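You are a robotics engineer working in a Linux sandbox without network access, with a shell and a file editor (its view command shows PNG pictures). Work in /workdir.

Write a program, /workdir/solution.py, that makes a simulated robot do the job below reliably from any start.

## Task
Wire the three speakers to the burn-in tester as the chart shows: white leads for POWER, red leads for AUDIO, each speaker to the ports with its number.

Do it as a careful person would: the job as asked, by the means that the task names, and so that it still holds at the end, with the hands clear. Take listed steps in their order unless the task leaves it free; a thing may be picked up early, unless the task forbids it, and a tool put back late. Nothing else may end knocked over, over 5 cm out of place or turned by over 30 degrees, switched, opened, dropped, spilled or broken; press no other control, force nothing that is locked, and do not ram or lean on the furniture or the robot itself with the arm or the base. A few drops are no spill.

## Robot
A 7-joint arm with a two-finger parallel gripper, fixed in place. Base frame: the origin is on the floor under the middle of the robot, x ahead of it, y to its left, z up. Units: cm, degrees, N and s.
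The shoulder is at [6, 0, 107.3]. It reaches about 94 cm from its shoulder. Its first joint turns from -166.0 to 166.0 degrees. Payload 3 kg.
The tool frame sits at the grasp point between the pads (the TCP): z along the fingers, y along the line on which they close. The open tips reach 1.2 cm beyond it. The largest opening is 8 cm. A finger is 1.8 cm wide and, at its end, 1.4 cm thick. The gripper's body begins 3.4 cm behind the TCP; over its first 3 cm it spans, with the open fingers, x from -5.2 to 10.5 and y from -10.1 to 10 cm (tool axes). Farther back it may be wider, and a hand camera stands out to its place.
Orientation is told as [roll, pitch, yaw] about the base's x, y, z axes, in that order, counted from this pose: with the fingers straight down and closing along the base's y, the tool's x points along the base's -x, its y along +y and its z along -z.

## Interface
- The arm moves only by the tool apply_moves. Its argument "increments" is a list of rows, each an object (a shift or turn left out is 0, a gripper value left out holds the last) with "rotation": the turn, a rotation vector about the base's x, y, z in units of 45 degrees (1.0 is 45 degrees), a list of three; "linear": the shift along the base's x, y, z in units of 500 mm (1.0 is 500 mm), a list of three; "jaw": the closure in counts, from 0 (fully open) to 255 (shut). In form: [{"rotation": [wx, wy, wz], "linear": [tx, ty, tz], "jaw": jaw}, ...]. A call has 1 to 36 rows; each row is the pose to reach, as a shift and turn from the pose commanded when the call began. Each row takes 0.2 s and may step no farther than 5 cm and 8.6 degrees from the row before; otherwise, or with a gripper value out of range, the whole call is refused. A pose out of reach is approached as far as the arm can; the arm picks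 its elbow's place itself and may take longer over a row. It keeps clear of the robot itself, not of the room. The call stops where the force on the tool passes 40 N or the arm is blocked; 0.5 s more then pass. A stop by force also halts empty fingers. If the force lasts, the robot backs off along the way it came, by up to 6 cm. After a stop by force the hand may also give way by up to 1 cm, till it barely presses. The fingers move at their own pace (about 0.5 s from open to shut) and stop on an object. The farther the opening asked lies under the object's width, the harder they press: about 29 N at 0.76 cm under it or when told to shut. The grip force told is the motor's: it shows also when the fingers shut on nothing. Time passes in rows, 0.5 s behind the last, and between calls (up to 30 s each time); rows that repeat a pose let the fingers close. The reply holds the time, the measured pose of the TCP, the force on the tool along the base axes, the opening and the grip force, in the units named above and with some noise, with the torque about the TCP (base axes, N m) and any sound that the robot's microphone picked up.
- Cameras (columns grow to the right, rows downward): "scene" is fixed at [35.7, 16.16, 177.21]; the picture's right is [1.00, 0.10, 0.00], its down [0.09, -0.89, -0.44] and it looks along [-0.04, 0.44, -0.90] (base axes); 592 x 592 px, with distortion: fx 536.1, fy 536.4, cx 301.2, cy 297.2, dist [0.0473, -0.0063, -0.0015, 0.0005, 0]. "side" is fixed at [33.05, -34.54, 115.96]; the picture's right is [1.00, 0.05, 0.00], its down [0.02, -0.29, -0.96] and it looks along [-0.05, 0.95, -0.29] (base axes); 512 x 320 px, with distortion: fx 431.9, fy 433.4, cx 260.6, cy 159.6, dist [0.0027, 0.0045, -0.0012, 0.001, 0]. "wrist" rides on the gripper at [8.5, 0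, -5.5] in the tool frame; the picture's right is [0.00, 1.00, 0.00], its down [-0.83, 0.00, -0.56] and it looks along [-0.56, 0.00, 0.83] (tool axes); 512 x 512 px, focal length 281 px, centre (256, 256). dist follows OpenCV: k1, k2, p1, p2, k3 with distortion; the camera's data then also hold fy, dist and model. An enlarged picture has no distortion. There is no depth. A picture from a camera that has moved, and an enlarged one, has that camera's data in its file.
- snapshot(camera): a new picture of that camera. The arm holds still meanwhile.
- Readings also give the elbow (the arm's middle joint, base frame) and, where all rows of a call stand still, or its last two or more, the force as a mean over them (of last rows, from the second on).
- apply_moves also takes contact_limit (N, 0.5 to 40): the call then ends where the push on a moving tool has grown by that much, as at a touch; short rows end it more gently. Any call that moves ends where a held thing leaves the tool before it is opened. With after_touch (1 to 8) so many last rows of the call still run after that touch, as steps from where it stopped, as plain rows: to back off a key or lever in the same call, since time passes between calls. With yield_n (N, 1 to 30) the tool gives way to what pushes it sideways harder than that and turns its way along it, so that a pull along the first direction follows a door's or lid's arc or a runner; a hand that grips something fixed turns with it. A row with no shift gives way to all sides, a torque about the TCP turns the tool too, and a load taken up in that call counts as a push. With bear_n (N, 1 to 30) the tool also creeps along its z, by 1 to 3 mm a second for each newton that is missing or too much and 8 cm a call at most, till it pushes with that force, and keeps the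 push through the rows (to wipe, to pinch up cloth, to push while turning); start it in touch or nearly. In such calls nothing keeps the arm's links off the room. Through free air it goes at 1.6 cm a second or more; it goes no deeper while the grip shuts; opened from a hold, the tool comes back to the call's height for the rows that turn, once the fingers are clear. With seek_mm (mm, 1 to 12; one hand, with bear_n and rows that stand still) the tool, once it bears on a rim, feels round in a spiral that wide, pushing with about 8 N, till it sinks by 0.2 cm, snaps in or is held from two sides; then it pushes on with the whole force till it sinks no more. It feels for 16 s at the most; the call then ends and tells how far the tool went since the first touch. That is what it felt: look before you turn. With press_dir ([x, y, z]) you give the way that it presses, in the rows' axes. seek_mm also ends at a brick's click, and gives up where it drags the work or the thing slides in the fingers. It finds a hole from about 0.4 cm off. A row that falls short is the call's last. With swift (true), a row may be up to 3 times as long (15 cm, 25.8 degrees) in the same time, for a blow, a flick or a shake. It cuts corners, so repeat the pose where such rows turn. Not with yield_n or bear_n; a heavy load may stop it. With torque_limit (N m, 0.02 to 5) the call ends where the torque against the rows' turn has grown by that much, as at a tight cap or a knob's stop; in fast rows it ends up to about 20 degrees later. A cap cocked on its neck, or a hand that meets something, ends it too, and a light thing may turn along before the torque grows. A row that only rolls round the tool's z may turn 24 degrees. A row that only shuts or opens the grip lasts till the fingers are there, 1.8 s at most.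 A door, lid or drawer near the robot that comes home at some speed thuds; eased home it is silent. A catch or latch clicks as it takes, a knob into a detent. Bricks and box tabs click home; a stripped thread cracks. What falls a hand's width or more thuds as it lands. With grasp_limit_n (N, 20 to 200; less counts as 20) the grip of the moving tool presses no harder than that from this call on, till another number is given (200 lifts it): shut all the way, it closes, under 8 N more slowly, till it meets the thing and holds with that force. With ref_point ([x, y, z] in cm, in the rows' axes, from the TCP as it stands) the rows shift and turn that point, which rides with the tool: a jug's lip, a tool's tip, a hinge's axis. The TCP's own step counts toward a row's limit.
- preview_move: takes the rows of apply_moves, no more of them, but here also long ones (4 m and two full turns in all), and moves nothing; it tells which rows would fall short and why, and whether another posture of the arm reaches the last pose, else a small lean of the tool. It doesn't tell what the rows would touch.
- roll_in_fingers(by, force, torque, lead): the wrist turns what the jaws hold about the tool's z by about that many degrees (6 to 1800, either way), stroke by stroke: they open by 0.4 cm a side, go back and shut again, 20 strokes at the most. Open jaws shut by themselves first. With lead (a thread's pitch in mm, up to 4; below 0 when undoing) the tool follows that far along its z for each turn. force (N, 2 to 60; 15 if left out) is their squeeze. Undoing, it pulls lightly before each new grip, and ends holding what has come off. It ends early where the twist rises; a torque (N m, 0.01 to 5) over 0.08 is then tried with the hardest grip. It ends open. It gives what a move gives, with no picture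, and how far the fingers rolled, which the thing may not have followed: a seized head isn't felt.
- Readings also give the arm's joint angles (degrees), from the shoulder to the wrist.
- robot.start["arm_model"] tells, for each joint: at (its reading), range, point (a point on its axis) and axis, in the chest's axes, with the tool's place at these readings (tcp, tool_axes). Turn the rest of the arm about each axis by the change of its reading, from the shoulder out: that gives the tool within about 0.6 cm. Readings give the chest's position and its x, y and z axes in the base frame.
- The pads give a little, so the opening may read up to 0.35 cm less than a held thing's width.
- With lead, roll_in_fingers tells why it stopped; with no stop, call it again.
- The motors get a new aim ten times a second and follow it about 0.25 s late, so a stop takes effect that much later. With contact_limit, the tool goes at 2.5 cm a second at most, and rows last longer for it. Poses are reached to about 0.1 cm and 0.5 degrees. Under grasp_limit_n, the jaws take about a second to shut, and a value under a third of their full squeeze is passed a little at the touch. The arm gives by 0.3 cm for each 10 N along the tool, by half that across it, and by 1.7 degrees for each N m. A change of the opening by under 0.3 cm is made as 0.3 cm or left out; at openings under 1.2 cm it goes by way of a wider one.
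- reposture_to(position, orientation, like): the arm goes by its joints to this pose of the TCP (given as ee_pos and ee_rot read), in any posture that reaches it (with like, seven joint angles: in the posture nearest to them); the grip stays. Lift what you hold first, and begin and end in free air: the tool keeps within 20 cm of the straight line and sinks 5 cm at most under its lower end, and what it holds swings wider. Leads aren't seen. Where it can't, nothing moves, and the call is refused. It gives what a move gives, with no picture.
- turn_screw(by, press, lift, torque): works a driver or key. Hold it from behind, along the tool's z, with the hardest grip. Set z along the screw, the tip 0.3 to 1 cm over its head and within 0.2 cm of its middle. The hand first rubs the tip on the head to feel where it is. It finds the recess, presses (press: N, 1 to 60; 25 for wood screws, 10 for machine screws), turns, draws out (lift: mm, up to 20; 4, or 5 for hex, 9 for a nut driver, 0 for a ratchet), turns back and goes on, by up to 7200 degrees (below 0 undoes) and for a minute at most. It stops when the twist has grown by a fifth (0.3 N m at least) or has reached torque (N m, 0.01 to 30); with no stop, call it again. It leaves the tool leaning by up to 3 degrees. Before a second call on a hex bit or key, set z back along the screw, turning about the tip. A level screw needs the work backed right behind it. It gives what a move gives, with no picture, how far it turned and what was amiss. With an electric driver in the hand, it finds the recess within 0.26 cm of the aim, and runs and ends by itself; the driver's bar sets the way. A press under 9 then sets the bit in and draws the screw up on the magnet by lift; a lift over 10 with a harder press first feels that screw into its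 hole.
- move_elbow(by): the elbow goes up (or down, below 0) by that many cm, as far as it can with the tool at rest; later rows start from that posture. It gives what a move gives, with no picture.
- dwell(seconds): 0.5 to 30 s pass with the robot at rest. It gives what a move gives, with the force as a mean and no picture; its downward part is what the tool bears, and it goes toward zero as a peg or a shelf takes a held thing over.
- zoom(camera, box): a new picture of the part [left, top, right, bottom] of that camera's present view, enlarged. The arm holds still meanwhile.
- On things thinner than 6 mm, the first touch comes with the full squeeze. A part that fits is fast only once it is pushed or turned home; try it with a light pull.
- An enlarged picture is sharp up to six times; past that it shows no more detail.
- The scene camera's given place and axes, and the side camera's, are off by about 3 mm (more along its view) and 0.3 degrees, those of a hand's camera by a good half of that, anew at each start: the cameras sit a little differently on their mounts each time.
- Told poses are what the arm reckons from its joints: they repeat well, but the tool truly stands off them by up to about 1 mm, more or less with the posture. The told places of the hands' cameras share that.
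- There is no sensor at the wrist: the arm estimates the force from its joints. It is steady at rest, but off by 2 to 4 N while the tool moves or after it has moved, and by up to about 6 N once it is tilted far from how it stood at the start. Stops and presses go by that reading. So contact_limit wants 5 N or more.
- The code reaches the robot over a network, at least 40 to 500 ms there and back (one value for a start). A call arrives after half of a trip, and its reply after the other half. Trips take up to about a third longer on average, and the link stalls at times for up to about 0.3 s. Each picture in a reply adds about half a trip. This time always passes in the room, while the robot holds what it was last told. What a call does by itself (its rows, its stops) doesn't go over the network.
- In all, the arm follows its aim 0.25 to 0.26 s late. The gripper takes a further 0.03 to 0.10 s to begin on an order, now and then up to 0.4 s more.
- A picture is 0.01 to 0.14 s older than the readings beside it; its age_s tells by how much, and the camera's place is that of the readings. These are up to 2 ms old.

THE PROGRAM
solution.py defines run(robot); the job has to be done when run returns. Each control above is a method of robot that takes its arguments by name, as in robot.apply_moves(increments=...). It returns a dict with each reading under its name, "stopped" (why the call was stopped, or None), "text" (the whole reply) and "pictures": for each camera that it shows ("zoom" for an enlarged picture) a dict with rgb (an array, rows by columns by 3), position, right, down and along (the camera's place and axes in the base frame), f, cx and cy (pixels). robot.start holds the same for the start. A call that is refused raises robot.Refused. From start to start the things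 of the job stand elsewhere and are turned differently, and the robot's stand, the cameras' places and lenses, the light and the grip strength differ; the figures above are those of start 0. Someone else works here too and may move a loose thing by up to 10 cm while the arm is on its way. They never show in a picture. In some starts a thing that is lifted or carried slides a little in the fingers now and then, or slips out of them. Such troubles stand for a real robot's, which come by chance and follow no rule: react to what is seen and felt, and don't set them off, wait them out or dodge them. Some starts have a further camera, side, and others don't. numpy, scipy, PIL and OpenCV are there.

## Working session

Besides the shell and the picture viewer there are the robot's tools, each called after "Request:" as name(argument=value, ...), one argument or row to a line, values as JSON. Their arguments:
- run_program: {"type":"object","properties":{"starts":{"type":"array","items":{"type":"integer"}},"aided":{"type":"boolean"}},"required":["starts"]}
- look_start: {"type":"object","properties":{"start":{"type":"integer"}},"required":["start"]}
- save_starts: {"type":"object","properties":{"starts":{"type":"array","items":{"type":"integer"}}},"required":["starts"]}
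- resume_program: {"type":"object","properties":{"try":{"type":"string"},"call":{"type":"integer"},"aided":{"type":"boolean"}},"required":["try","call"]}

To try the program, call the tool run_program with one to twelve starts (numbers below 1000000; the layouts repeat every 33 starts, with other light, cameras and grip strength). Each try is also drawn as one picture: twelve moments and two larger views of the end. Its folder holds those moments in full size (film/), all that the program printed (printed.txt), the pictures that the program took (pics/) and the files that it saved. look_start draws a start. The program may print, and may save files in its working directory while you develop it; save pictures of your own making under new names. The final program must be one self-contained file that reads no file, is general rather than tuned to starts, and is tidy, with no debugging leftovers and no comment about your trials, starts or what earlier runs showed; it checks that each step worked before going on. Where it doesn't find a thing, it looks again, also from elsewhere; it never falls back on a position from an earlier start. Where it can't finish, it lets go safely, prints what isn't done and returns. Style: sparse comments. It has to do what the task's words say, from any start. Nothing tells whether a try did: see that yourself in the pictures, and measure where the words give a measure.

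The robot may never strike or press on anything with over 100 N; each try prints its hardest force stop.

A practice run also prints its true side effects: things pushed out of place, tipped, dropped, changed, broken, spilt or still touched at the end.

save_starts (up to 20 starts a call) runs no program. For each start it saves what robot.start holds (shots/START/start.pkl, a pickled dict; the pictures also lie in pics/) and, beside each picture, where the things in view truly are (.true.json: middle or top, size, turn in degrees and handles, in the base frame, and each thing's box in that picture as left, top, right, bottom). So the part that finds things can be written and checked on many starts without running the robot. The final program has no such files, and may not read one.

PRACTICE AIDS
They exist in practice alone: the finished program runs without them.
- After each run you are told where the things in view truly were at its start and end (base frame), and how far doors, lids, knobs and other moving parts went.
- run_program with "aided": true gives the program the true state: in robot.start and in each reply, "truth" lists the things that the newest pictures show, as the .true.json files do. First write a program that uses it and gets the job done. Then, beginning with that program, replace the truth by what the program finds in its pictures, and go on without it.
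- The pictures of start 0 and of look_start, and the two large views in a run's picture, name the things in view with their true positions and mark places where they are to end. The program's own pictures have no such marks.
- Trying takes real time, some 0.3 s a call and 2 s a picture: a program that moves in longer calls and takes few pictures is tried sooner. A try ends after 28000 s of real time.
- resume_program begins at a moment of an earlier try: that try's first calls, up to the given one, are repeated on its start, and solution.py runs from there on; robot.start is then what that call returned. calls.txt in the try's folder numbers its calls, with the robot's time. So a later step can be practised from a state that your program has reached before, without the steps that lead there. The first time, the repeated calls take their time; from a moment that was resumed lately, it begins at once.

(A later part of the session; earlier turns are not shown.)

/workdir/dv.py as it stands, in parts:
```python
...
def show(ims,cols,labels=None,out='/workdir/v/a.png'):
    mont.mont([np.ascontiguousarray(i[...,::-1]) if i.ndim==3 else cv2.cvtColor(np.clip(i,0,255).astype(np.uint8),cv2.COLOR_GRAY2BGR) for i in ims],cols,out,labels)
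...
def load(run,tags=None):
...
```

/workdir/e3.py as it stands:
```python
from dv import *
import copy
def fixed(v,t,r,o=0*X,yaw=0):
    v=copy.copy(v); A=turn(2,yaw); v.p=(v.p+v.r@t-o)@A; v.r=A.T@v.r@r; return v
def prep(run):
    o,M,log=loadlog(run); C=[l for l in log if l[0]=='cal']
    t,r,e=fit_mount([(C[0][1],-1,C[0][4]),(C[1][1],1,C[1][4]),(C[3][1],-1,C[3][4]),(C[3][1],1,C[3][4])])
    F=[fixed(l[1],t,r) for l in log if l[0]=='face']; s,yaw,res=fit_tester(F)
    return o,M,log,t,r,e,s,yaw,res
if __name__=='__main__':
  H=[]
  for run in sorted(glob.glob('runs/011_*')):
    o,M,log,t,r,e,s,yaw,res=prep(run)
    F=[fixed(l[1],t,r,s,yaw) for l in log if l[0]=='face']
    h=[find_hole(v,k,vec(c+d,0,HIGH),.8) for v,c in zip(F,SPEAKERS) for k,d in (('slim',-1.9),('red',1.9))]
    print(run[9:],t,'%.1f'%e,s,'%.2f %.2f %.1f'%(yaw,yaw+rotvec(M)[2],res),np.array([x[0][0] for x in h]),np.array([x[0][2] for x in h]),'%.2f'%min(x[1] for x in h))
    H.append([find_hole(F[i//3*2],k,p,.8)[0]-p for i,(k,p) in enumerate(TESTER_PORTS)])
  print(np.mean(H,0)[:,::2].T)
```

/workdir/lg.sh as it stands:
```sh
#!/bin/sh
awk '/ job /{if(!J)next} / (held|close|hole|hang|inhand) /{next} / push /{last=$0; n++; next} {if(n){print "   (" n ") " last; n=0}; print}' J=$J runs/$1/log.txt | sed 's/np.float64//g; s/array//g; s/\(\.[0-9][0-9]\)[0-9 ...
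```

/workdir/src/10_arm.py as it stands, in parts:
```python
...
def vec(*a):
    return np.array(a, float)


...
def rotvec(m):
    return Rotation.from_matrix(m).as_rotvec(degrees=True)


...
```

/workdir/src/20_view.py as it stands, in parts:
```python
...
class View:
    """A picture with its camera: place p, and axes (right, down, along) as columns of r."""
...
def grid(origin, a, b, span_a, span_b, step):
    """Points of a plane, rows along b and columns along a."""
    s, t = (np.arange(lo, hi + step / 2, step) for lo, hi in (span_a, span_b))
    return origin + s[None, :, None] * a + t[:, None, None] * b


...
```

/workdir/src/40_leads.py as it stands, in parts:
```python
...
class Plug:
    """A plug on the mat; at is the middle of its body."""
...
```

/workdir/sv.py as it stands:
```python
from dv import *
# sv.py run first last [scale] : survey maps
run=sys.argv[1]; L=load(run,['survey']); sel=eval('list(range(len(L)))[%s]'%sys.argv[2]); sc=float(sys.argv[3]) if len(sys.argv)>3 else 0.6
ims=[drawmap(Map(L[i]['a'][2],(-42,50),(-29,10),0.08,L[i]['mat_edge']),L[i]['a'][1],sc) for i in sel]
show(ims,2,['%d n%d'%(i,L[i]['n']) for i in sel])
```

View /workdir/v/a.png

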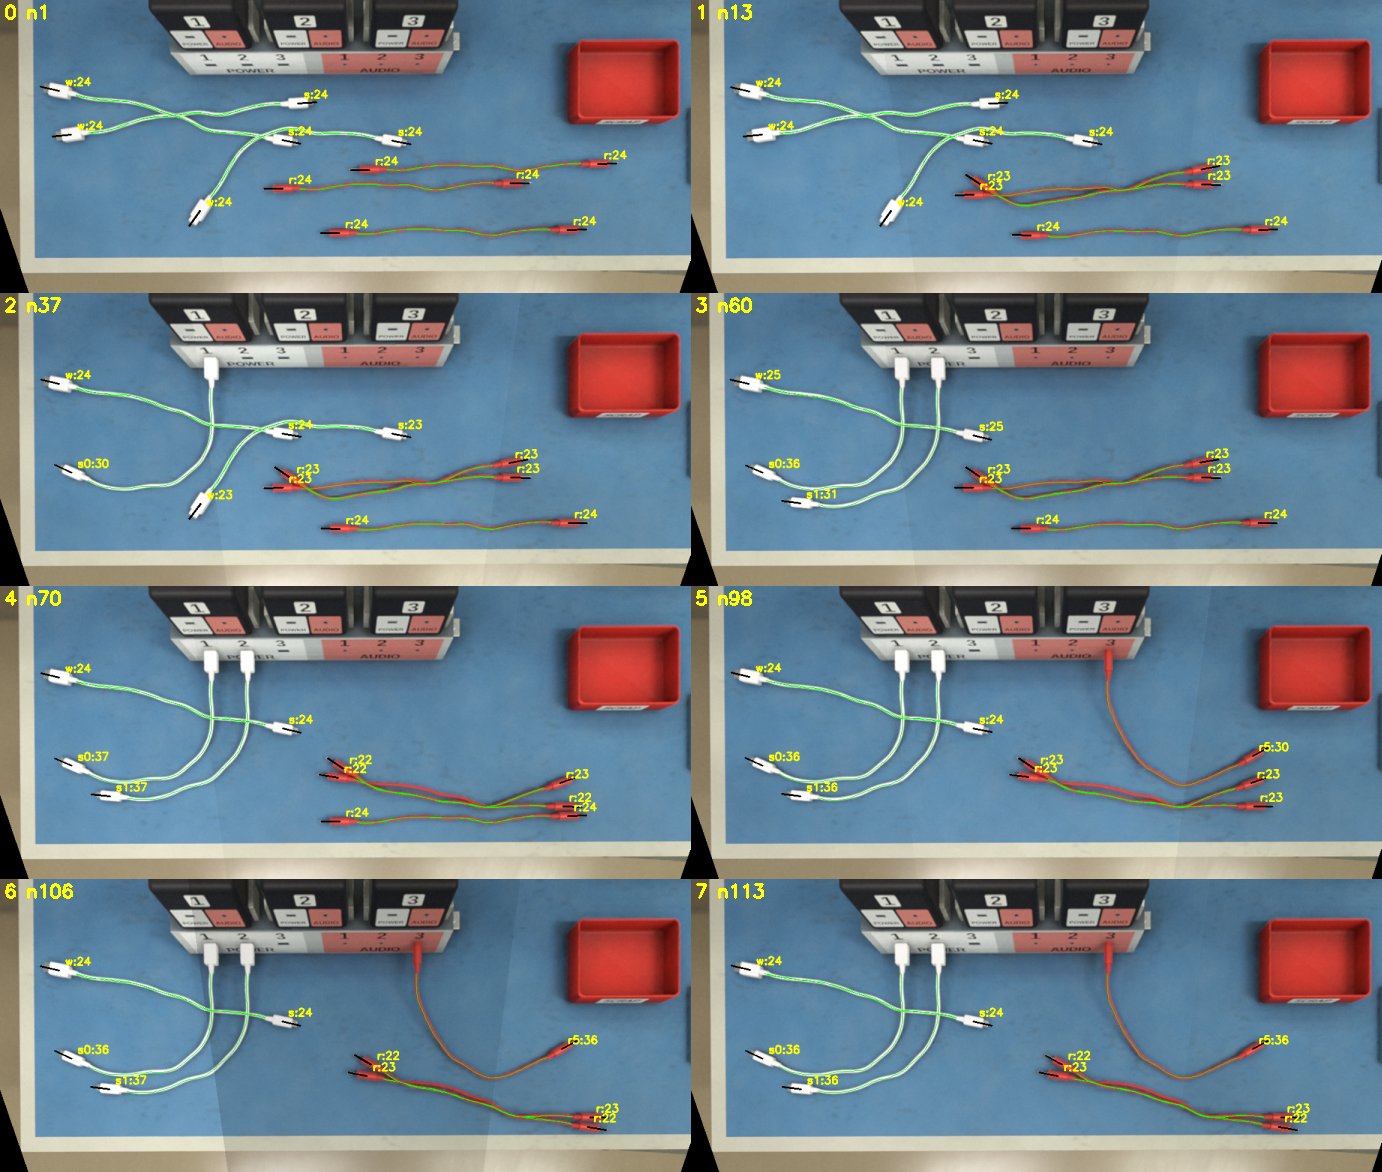

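```bash
cd /workdir && for s in 0 6 10 14 20 31; do echo "== $s"; ./lg.sh 015_start$s 230 | grep -E "shift|trouble|retry|regrip|cable|stuck" ; tail -1 runs/015_start$s/log.txt | cut -c1-30; done
```

```text
== 0
11 t16 shift {cost: 2.03, at: [22.52, -6.86], heading: -99.89, lean: 0, gap: 2.44, goal: [30.4 , -8.25], swing: 25.0, end: None, outcome: {kind: red, at: [30.4 , -8.25], heading: -74.89, score: 0.0}
12 t31 gripped cable [22.51 -6.87 1.17] 0.86
46 t87 regrip 0.45
59 t101 trouble the plug did not snap in None
98 t156 shift {cost: 1.26, at: [-22.7 , -10.98], heading: 95.13, lean: 0, gap: 3.0, goal: [-25.27, -14.05], swing: 0.0, end: None, outcome: {kind: red, at: [-25.27, -14.05], heading: 95.13, score: 0.0}
99 t171 gripped cable [-22.68 -11.06 1.17] 1.54
129 t218 shift {cost: 6.61, at: [-25.32, -14.04], heading: 98.81, lean: 0, gap: 3.0, goal: [-30.46, -20.16], swing: 0.0, end: None, outcome: {kind: red, at: [-30.46, -20.16], heading: 98.81, score: 0.0}
130 t233 gripped cable [-25.25 -13.99 1.56] 1.50
138 t243 shift {cost: 1.86, at: [26.62, -8.74], heading: -79.68, lean: 0, gap: 1.79, goal: [29.36, -16.26], swing: 0.0, end: None, outcome: {kind: red, at: [33.22, -15.21], heading: -74.68, score: 0.0}
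139 t258 gripped cable [26.66 -8.81 1.15] 0.26
169 t313 regrip 0.48
352 t642 regrip 0.54
364 t658 trouble the plug did not snap in None
382 t697 shift {cost: 1.49, at: [31.13, -10.15], heading: -61.39, lean: 0, gap: 1.79, goal: [28.4 , -17.66], swing: 0.0, end: None, outcome: {kind: red, at: [31.73, -15.45], heading: -56.39, score: 0.0}
383 t710 gripped cable [31.19 -10.18 1.18] 0.26
408 t761 regrip 0.00
410 t762 trouble the plug did not snap in None
413 t767 shift {cost: 1.31, at: [19.45, -5.08], heading: 31.92, lean: 0, gap: 1.79, goal: [19.45, -13.08], swing: 0.0, end: None, outcome: {kind: red, at: [17.64, -9.52], heading: 26.92, score: 0.0}
414 t779 gripped cable [19.46 -5.13 1.18] 0.29
436 t826 survey
== 6
127 t237 shift {cost: 6.16, at: [-7.67, -13.35], heading: 105.30, lean: 0, gap: 1.79, goal: [-14.6 , -17.35], swing: -25.0, end: None, outcome: {kind: red, at: [-18.96, -8.83], heading: -3.69, score: 0.0}
128 t256 gripped cable [-7.63 -13.31 1.09] 0.24
131 t266 shift {cost: 5.04, at: [-14.75, -17.39], heading: 88.70, lean: 0, gap: 1.79, goal: [-22.62, -18.78], swing: 0.0, end: None, outcome: {kind: red, at: [-28.19, -10.99], heading: 4.70, score: 0.0}
132 t283 gripped cable [-14.75 -17.41 1.07] 0.22
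272 t561 survey
== 10
62 t103 shift {cost: 1.05, at: [-22.5 , -8.29], heading: 92.26, lean: 0, gap: 3.0, goal: [-30.37, -9.68], swing: 0.0, end: None, outcome: {kind: red, at: [-30.37, -9.68], heading: 92.26, score: 0.0}
63 t118 gripped cable [-22.47 -8.23 1.13] 1.51
126 t248 shift {cost: 8.52, at: [-29.82, 3.27], heading: 30.31, lean: 15, gap: 3.84, goal: [-29.82, -9.73], swing: -5.0, end: None, outcome: {kind: red, at: [-31.21, -5.98], heading: 20.31, score: 0.0}
127 t264 gripped cable [-29.75 3.27 1.31] 0.32
183 t375 regrip 0.42
272 t527 shift {cost: 2.52, at: [-14.05, -23.64], heading: 120.25, lean: 0, gap: 1.79, goal: [-19.19, -17.51], swing: -25.0, end: None, outcome: {kind: red, at: [-23.13, -18.22], heading: 100.25, score: 0.0}
273 t541 gripped cable [-14.04 -23.58 1.11] 0.27
288 t582 survey
== 14
62 t109 regrip 0.43
99 t167 shift {cost: 6.83, at: [-27.08, -11.69], heading: 95.59, lean: 0, gap: 3.0, goal: [-29.82, -19.21], swing: 0.0, end: None, outcome: {kind: red, at: [-29.82, -19.21], heading: 95.59, score: 0.0}
100 t185 gripped cable [-27.06 -11.76 1.52] 1.49
285 t548 survey
== 20
39 t63 shift {cost: 2.86, at: [-22.99, -2.85], heading: 80.83, lean: 0, gap: 3.0, goal: [-31.35, -12.81], swing: 0.0, end: None, outcome: {kind: red, at: [-31.35, -12.81], heading: 80.83, score: 0.0}
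40 t80 gripped cable [-22.98 -2.87 1.05] 1.65
137 t274 shift {cost: 10.24, at: [21.4 , -1.22], heading: 90.80, lean: 15, gap: 2.44, goal: [29.76, -11.17], swing: 0.0, end: None, outcome: {kind: red, at: [29.76, -11.17], heading: -89.19, score: 0.0}
138 t290 gripped cable [21.39 -1.21 1.27] 0.88
142 t301 shift {cost: 4.98, at: [21.86, -11.14], heading: -87.23, lean: 0, gap: 1.79, goal: [24.43, -14.2], swing: 0.0, end: None, outcome: {kind: red, at: [30.82, -9.88], heading: -42.23, score: 0.0}
143 t320 gripped cable [21.81 -11.15 1.09] 0.28
147 t330 shift {cost: 8.65, at: [32.65, -12.95], heading: -82.24, lean: 15, gap: 2.44, goal: [31.29, -9.19], swing: 50.0, end: None, outcome: {kind: red, at: [31.29, -9.19], heading: -32.24, score: 0.0}
148 t346 trouble the fingers came down on something stopped in row 4: the force on the tool changed by as much as was asked; the commanded pose now lies on the rows line, as far along as the tool got
152 t351 shift {cost: 9.10, at: [28.65, -13.4], heading: -83.31, lean: 0, gap: 1.79, goal: [33.79, -19.53], swing: 25.0, end: None, outcome: {kind: red, at: [37. , -17.14], heading: -53.31, score: 0.0}
153 t370 gripped cable [28.67 -13.39 1.47] 0.32
157 t379 shift {cost: 5.06, at: [32.09, -19.43], heading: 102.58, lean: 0, gap: 1.79, goal: [29.52, -22.49], swing: 0.0, end: None, outcome: {kind: red, at: [34.71, -19.56], heading: -56.41, score: 0.0}
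158 t400 gripped cable [32.12 -19.39 1.08] 0.28
162 t410 shift {cost: 2.38, at: [36.63, -22.19], heading: 93.93, lean: 0, gap: 2.44, goal: [36.63, -18.19], swing: 50.0, end: None, outcome: {kind: red, at: [36.63, -18.19], heading: -36.06, score: 0.0}
163 t428 gripped cable [36.65 -22.21 1.1] 0.88
241 t583 retry
314 t721 survey
== 31
11 t16 shift {cost: 3.25, at: [-23.8 , 0.03], heading: 71.09, lean: 0, gap: 3.0, goal: [-32.16, -9.92], swing: 0.0, end: None, outcome: {kind: red, at: [-32.16, -9.92], heading: 71.09, score: 0.0}
12 t31 gripped cable [-23.81 -0.01 1.16] 1.51
112 t212 shift {cost: 6.78, at: [12.21, -11.45], heading: 73.28, lean: 0, gap: 1.79, goal: [13.58, -15.21], swing: -25.0, end: None, outcome: {kind: red, at: [22.29, -9.62], heading: -8.71, score: 0.0}
113 t230 gripped cable [12.23 -11.47 1.09] 0.29
119 t240 shift {cost: 3.46, at: [5.78, -11.68], heading: 72.76, lean: 0, gap: 1.79, goal: [5.78, -19.68], swing: 0.0, end: None, outcome: {kind: red, at: [0.68, -13.9], heading: 27.76, score: 0.0}
120 t260 gripped cable [5.79 -11.63 1.11] 0.24
148 t314 shift {cost: 7.23, at: [19.5 , -1.89], heading: 93.23, lean: 15, gap: 2.93, goal: [19.5 , -20.89], swing: 0.0, end: None, outcome: {kind: red, at: [12.7 , -17.26], heading: 48.23, score: 0.0}
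149 t332 gripped cable [19.54 -1.92 1.29] 0.24
153 t344 shift {cost: 4.94, at: [18.58, -19.79], heading: 7.80, lean: 0, gap: 3.84, goal: [10.7 , -21.18], swing: 70.0, end: None, outcome: {kind: red, at: [5.49, -18.28], heading: 56.80, score: 0.0}
154 t363 gripped cable [18.57 -19.8 1.09] 0.24
249 t576 shift {cost: 4.21, at: [24.45, -17.45], heading: 80.99, lean: 0, gap: 2.93, goal: [23.08, -13.69], swing: 25.0, end: None, outcome: {kind: red, at: [28.05, -13.22], heading: -86.00, score: 0.0}
250 t594 gripped cable [24.47 -17.47 1.11] 0.34
252 t605 shift {cost: 6.65, at: [27.54, -11.49], heading: -47.65, lean: 0, gap: 2.44, goal: [24.8 , -19.01], swing: 25.0, end: None, outcome: {kind: red, at: [24.8 , -19.01], heading: -22.65, score: 0.0}
253 t618 trouble the fingers came down on something stopped in row 4: the force on the tool changed by as much as was asked; the commanded pose now lies on the rows line, as far along as the tool got
255 t623 shift {cost: 7.38, at: [24.67, -14.27], heading: -47.99, lean: 0, gap: 1.79, goal: [5.96, -17.57], swing: 25.0, end: None, outcome: {kind: red, at: [7.84, -14.04], heading: -27.99, score: 0.0}
256 t639 gripped cable [24.71 -14.27 1.85] 0.31
299 t733 survey
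```

```bash
cd /workdir && cat e4.py | head -30; ls runs | tr '\n' ' '; nproc; df -h /workdir | tail -1
```

```text
from e3 import *
def draw(m,plugs,paths=()):
    im=np.clip(m.rgb,0,255).astype(np.uint8).copy(); c=lambda p:tuple(int(round(v)) for v in m.cell(p))
    for k,pa in enumerate(paths): cv2.polylines(im,[m.cell(pa).round().astype(np.int32)],False,[(0,255,0),(255,0,255),(0,0,0),(255,255,0),(0,255,255),(0,0,255)][k%6],1)
    for p in plugs:
        w=WIDTH[p.kind]/2; cv2.polylines(im,[m.cell(placed(p.at,p.heading,np.array([[-1.3,-w],[1.3,-w],[2.2,0],[1.3,w],[-1.3,w]]))).round().astype(np.int32)],True,(0,255,0),1)
    im=im[::-1].copy()
    for p in plugs:
        x,y=c(p.at); cv2.putText(im,'%s%d'%(p.kind[0],p.score*100),(x-10,im.shape[0]-y-14),0,.45,(255,255,0),1)
    return im
def getmap(run):
    o,M,log,t,r,e,s,yaw,res=prep(run)
    T=[fixed(l[1],t,r,s,yaw) for l in log if l[0]=='tile']
    tr={tuple(x['centre']):x for l in log if l[0]=='truth' for tt in l[1:] for x in tt if 'plug' in x['name']}
    A=M@turn(2,yaw); O=o+M@s
    truth=[Plug(x['name'].split()[0],((vec(*x['centre'])-O)@A)[:2],x['yaw']-rotvec(A)[2]) for x in tr.values()]
    for p in truth: p.at=p.point({'wide':1.35,'slim':1.475,'red':1.1}[p.kind]-1.3)
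    return Map(T,(-42,50),(-29,10),.08),truth
if __name__=='__main__':
  ims=[];lab=[];E=[]
  for run in sorted(glob.glob('runs/011_*')):
    t=time.time(); m,truth=getmap(run); P=m.plugs(['wide','slim'])+m.plugs(['red'])
    bad=[]
    for p in P:
        q=min(truth,key=lambda q:np.linalg.norm(q.at-p.at)); d=p.at-q.at
        if np.linalg.norm(d)>.7 or q.kind!=p.kind or abs(wrap(p.heading-q.heading))>15: bad.append((p.kind,p.at,round(p.heading),round(p.score,2)))
        else: E.append((d@direction(q.heading),d@direction(q.heading+90),wrap(p.heading-q.heading),p.score))
    print(run[9:],len(P),len(truth),m.mat_edge,bad,'%.1f'%(time.time()-t))
    if run[14:] in sys.argv: ims+=[draw(m,P),np.dstack([m.ink['red'],m.ink['white'],m.hidden*.4+m.ink['white']]).__mul__(255).astype(np.uint8)[::-1]]
  print(np.mean(E,0),np.std(E,0),np.min(E,0),np.max(E,0))
003_start0 004_start0 005_start17 006_start32 007_start32 008_start32 009_start32 010_start32 011_start0 011_start1 011_start10 011_start14 011_start17 011_start20 011_start21 011_start27 011_start3 011_start31 011_start6 011_start7 012_start0 012_start1 012_start3 012_start6 013_start0 013_start1 013_start3 013_start6 014_start0 014_start14 014_start27 014_start3 014_start6 014_start7 015_start0 015_start10 015_start14 015_start20 015_start21 015_start31 015_start6 015_start7 2
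/dev/vda        252G  3.1G   79G   4% /
```

```bash
cd /workdir && python3 sv.py 015_start20 0:14 0.55
```

```text
(no output)
```

View /workdir/v/a.png

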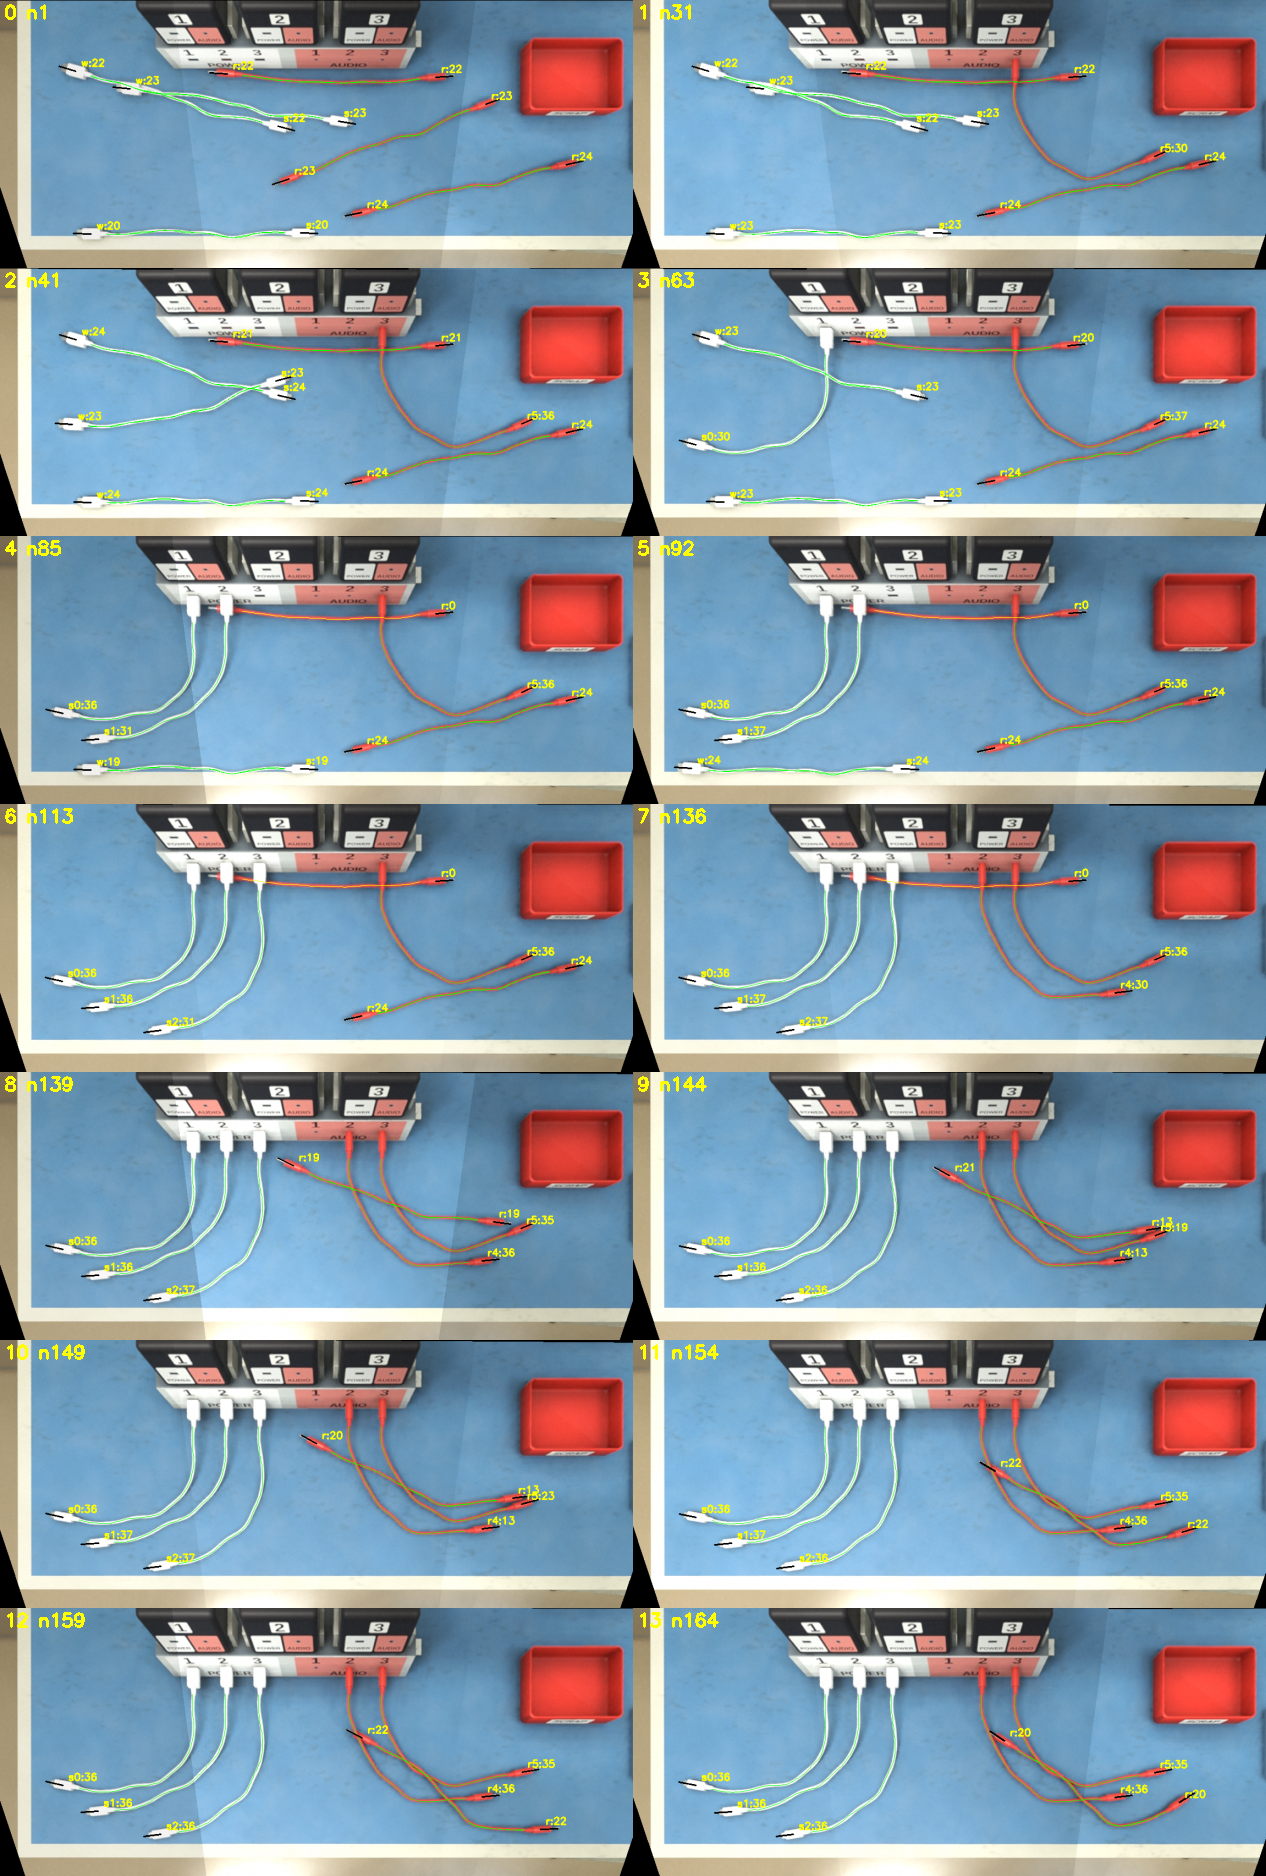

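```bash
cd /workdir && ls shots/0 shots/0/pics; python3 - <<'E'
import json,pickle
t=json.load(open([f for f in __import__('glob').glob('shots/0/pics/*scene*.true.json')][0]))
print(type(t)); 
L=t if isinstance(t,list) else t[list(t)[0]]
for x in L[:40]: print(str(x)[:170])
f=pickle.load(open('frames.pkl','rb')); print(type(f),len(f), f[0])
E
```

```text
shots/0:
pics
start.pkl

shots/0/pics:
000_scene.json
000_scene.png
000_scene.true.json
000_side.json
000_side.png
000_side.true.json
000_wrist.json
000_wrist.png
000_wrist.true.json
<class 'dict'>Traceback (most recent call last):
  File "<stdin>", line 5, in <module>
TypeError: 'float' object is not subscriptable
```

```bash
cd /workdir && python3 - <<'E'
import json,pickle
t=json.load(open('shots/0/pics/000_scene.true.json'))
for k,v in t.items():
    if isinstance(v,list):
        for x in v[:30]: print(str({a:b for a,b in x.items() if a in('name','centre','yaw','size')})[:150])
f=pickle.load(open('frames.pkl','rb')); print(type(f),len(f), f[0])
E
```

```text
{'name': 'white power lead', 'centre': [31.3, 61.5, 74.2]}
{'name': 'wide white plug', 'centre': [19.3, 70.8, 74.4], 'size': [1.6, 0.9, 4.5], 'yaw': 53.0}
{'name': 'slim white plug', 'centre': [43.2, 52.3, 74.4], 'size': [1.2, 0.8, 4.2], 'yaw': -128.0}
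{'name': 'red audio lead', 'centre': [40.1, 48.9, 74.6]}
{'name': 'red plug', 'centre': [38.4, 64.1, 74.6], 'size': [1.0, 1.0, 5.0], 'yaw': -169.0}
{'name': 'red plug', 'centre': [43.1, 33.7, 74.5], 'size': [1.0, 1.0, 5.0], 'yaw': 12.0}
{'name': 'white power lead', 'centre': [18.5, 58.0, 74.2]}
{'name': 'wide white plug', 'centre': [9.8, 70.4, 74.4], 'size': [1.6, 0.9, 4.5], 'yaw': 35.0}
{'name': 'slim white plug', 'centre': [27.1, 45.7, 74.4], 'size': [1.2, 0.8, 4.2], 'yaw': -145.0}
{'name': 'red audio lead', 'centre': [44.5, 53.6, 74.2]}
{'name': 'red plug', 'centre': [35.0, 65.8, 74.5], 'size': [1.0, 1.0, 5.0], 'yaw': 38.0}
{'name': 'red plug', 'centre': [53.9, 41.5, 74.5], 'size': [1.0, 1.0, 5.0], 'yaw': -142.0}
{'name': 'white power lead', 'centre': [29.4, 69.0, 74.2]}
{'name': 'wide white plug', 'centre': [19.6, 80.5, 74.4], 'size': [1.6, 0.9, 4.5], 'yaw': 40.0}
{'name': 'slim white plug', 'centre': [39.0, 57.5, 74.4], 'size': [1.2, 0.8, 4.2], 'yaw': -140.0}
{'name': 'red audio lead', 'centre': [43.8, 43.2, 74.4]}
<class 'dict'> 39 (array([42.33475453, 62.55948288, 74.        ]), array([ 0.70446212, -0.70974159,  0.        ]), array([ 0.70974159,  0.70446212, -0.        ]))
```

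```bash
cd /workdir && cat > lay.py <<'E'
from dv import *
F=pickle.load(open('frames.pkl','rb'))
def layout(k):
    o,ex,ey=F[k]; A=np.c_[ex,ey,Z]; best=[]
    for f in glob.glob('shots/%d/pics/*.true.json'%k):
        t=json.load(open(f)); L=[v for v in t.values() if isinstance(v,list)][0]
        P=[x for x in L if 'plug' in x['name']]
        if len(P)>len(best): best=P
    return o,A,[Plug(x['name'].split()[0],((vec(*x['centre'])-o)@A)[:2],x['yaw']-rotvec(A)[2]) for x in best]
if __name__=='__main__':
    ims=[];lab=[]
    for k in range(33):
        if k not in F: continue
        o,A,P=layout(k); s=pickle.load(open('shots/%d/start.pkl'%k,'rb')); v=View(s['pictures']['scene'])
        pts=grid(0.3*Z,X,Y,(-42,50),(-29,6),0.27); w=o+pts@A.T
        uv=cv2.projectPoints(((w-v.p)@v.r).reshape(-1,3),np.zeros(3),np.zeros(3),v.lens,v.dist)[0].reshape(*pts.shape[:2],2).astype(np.float32)
        ims.append(cv2.remap(v.rgb,uv[...,0],uv[...,1],cv2.INTER_LINEAR)[::-1]); lab.append('%d n%d'%(k,len(P)))
    show(ims,4,lab)
E
python3 lay.py
```

```text
(no output)
```

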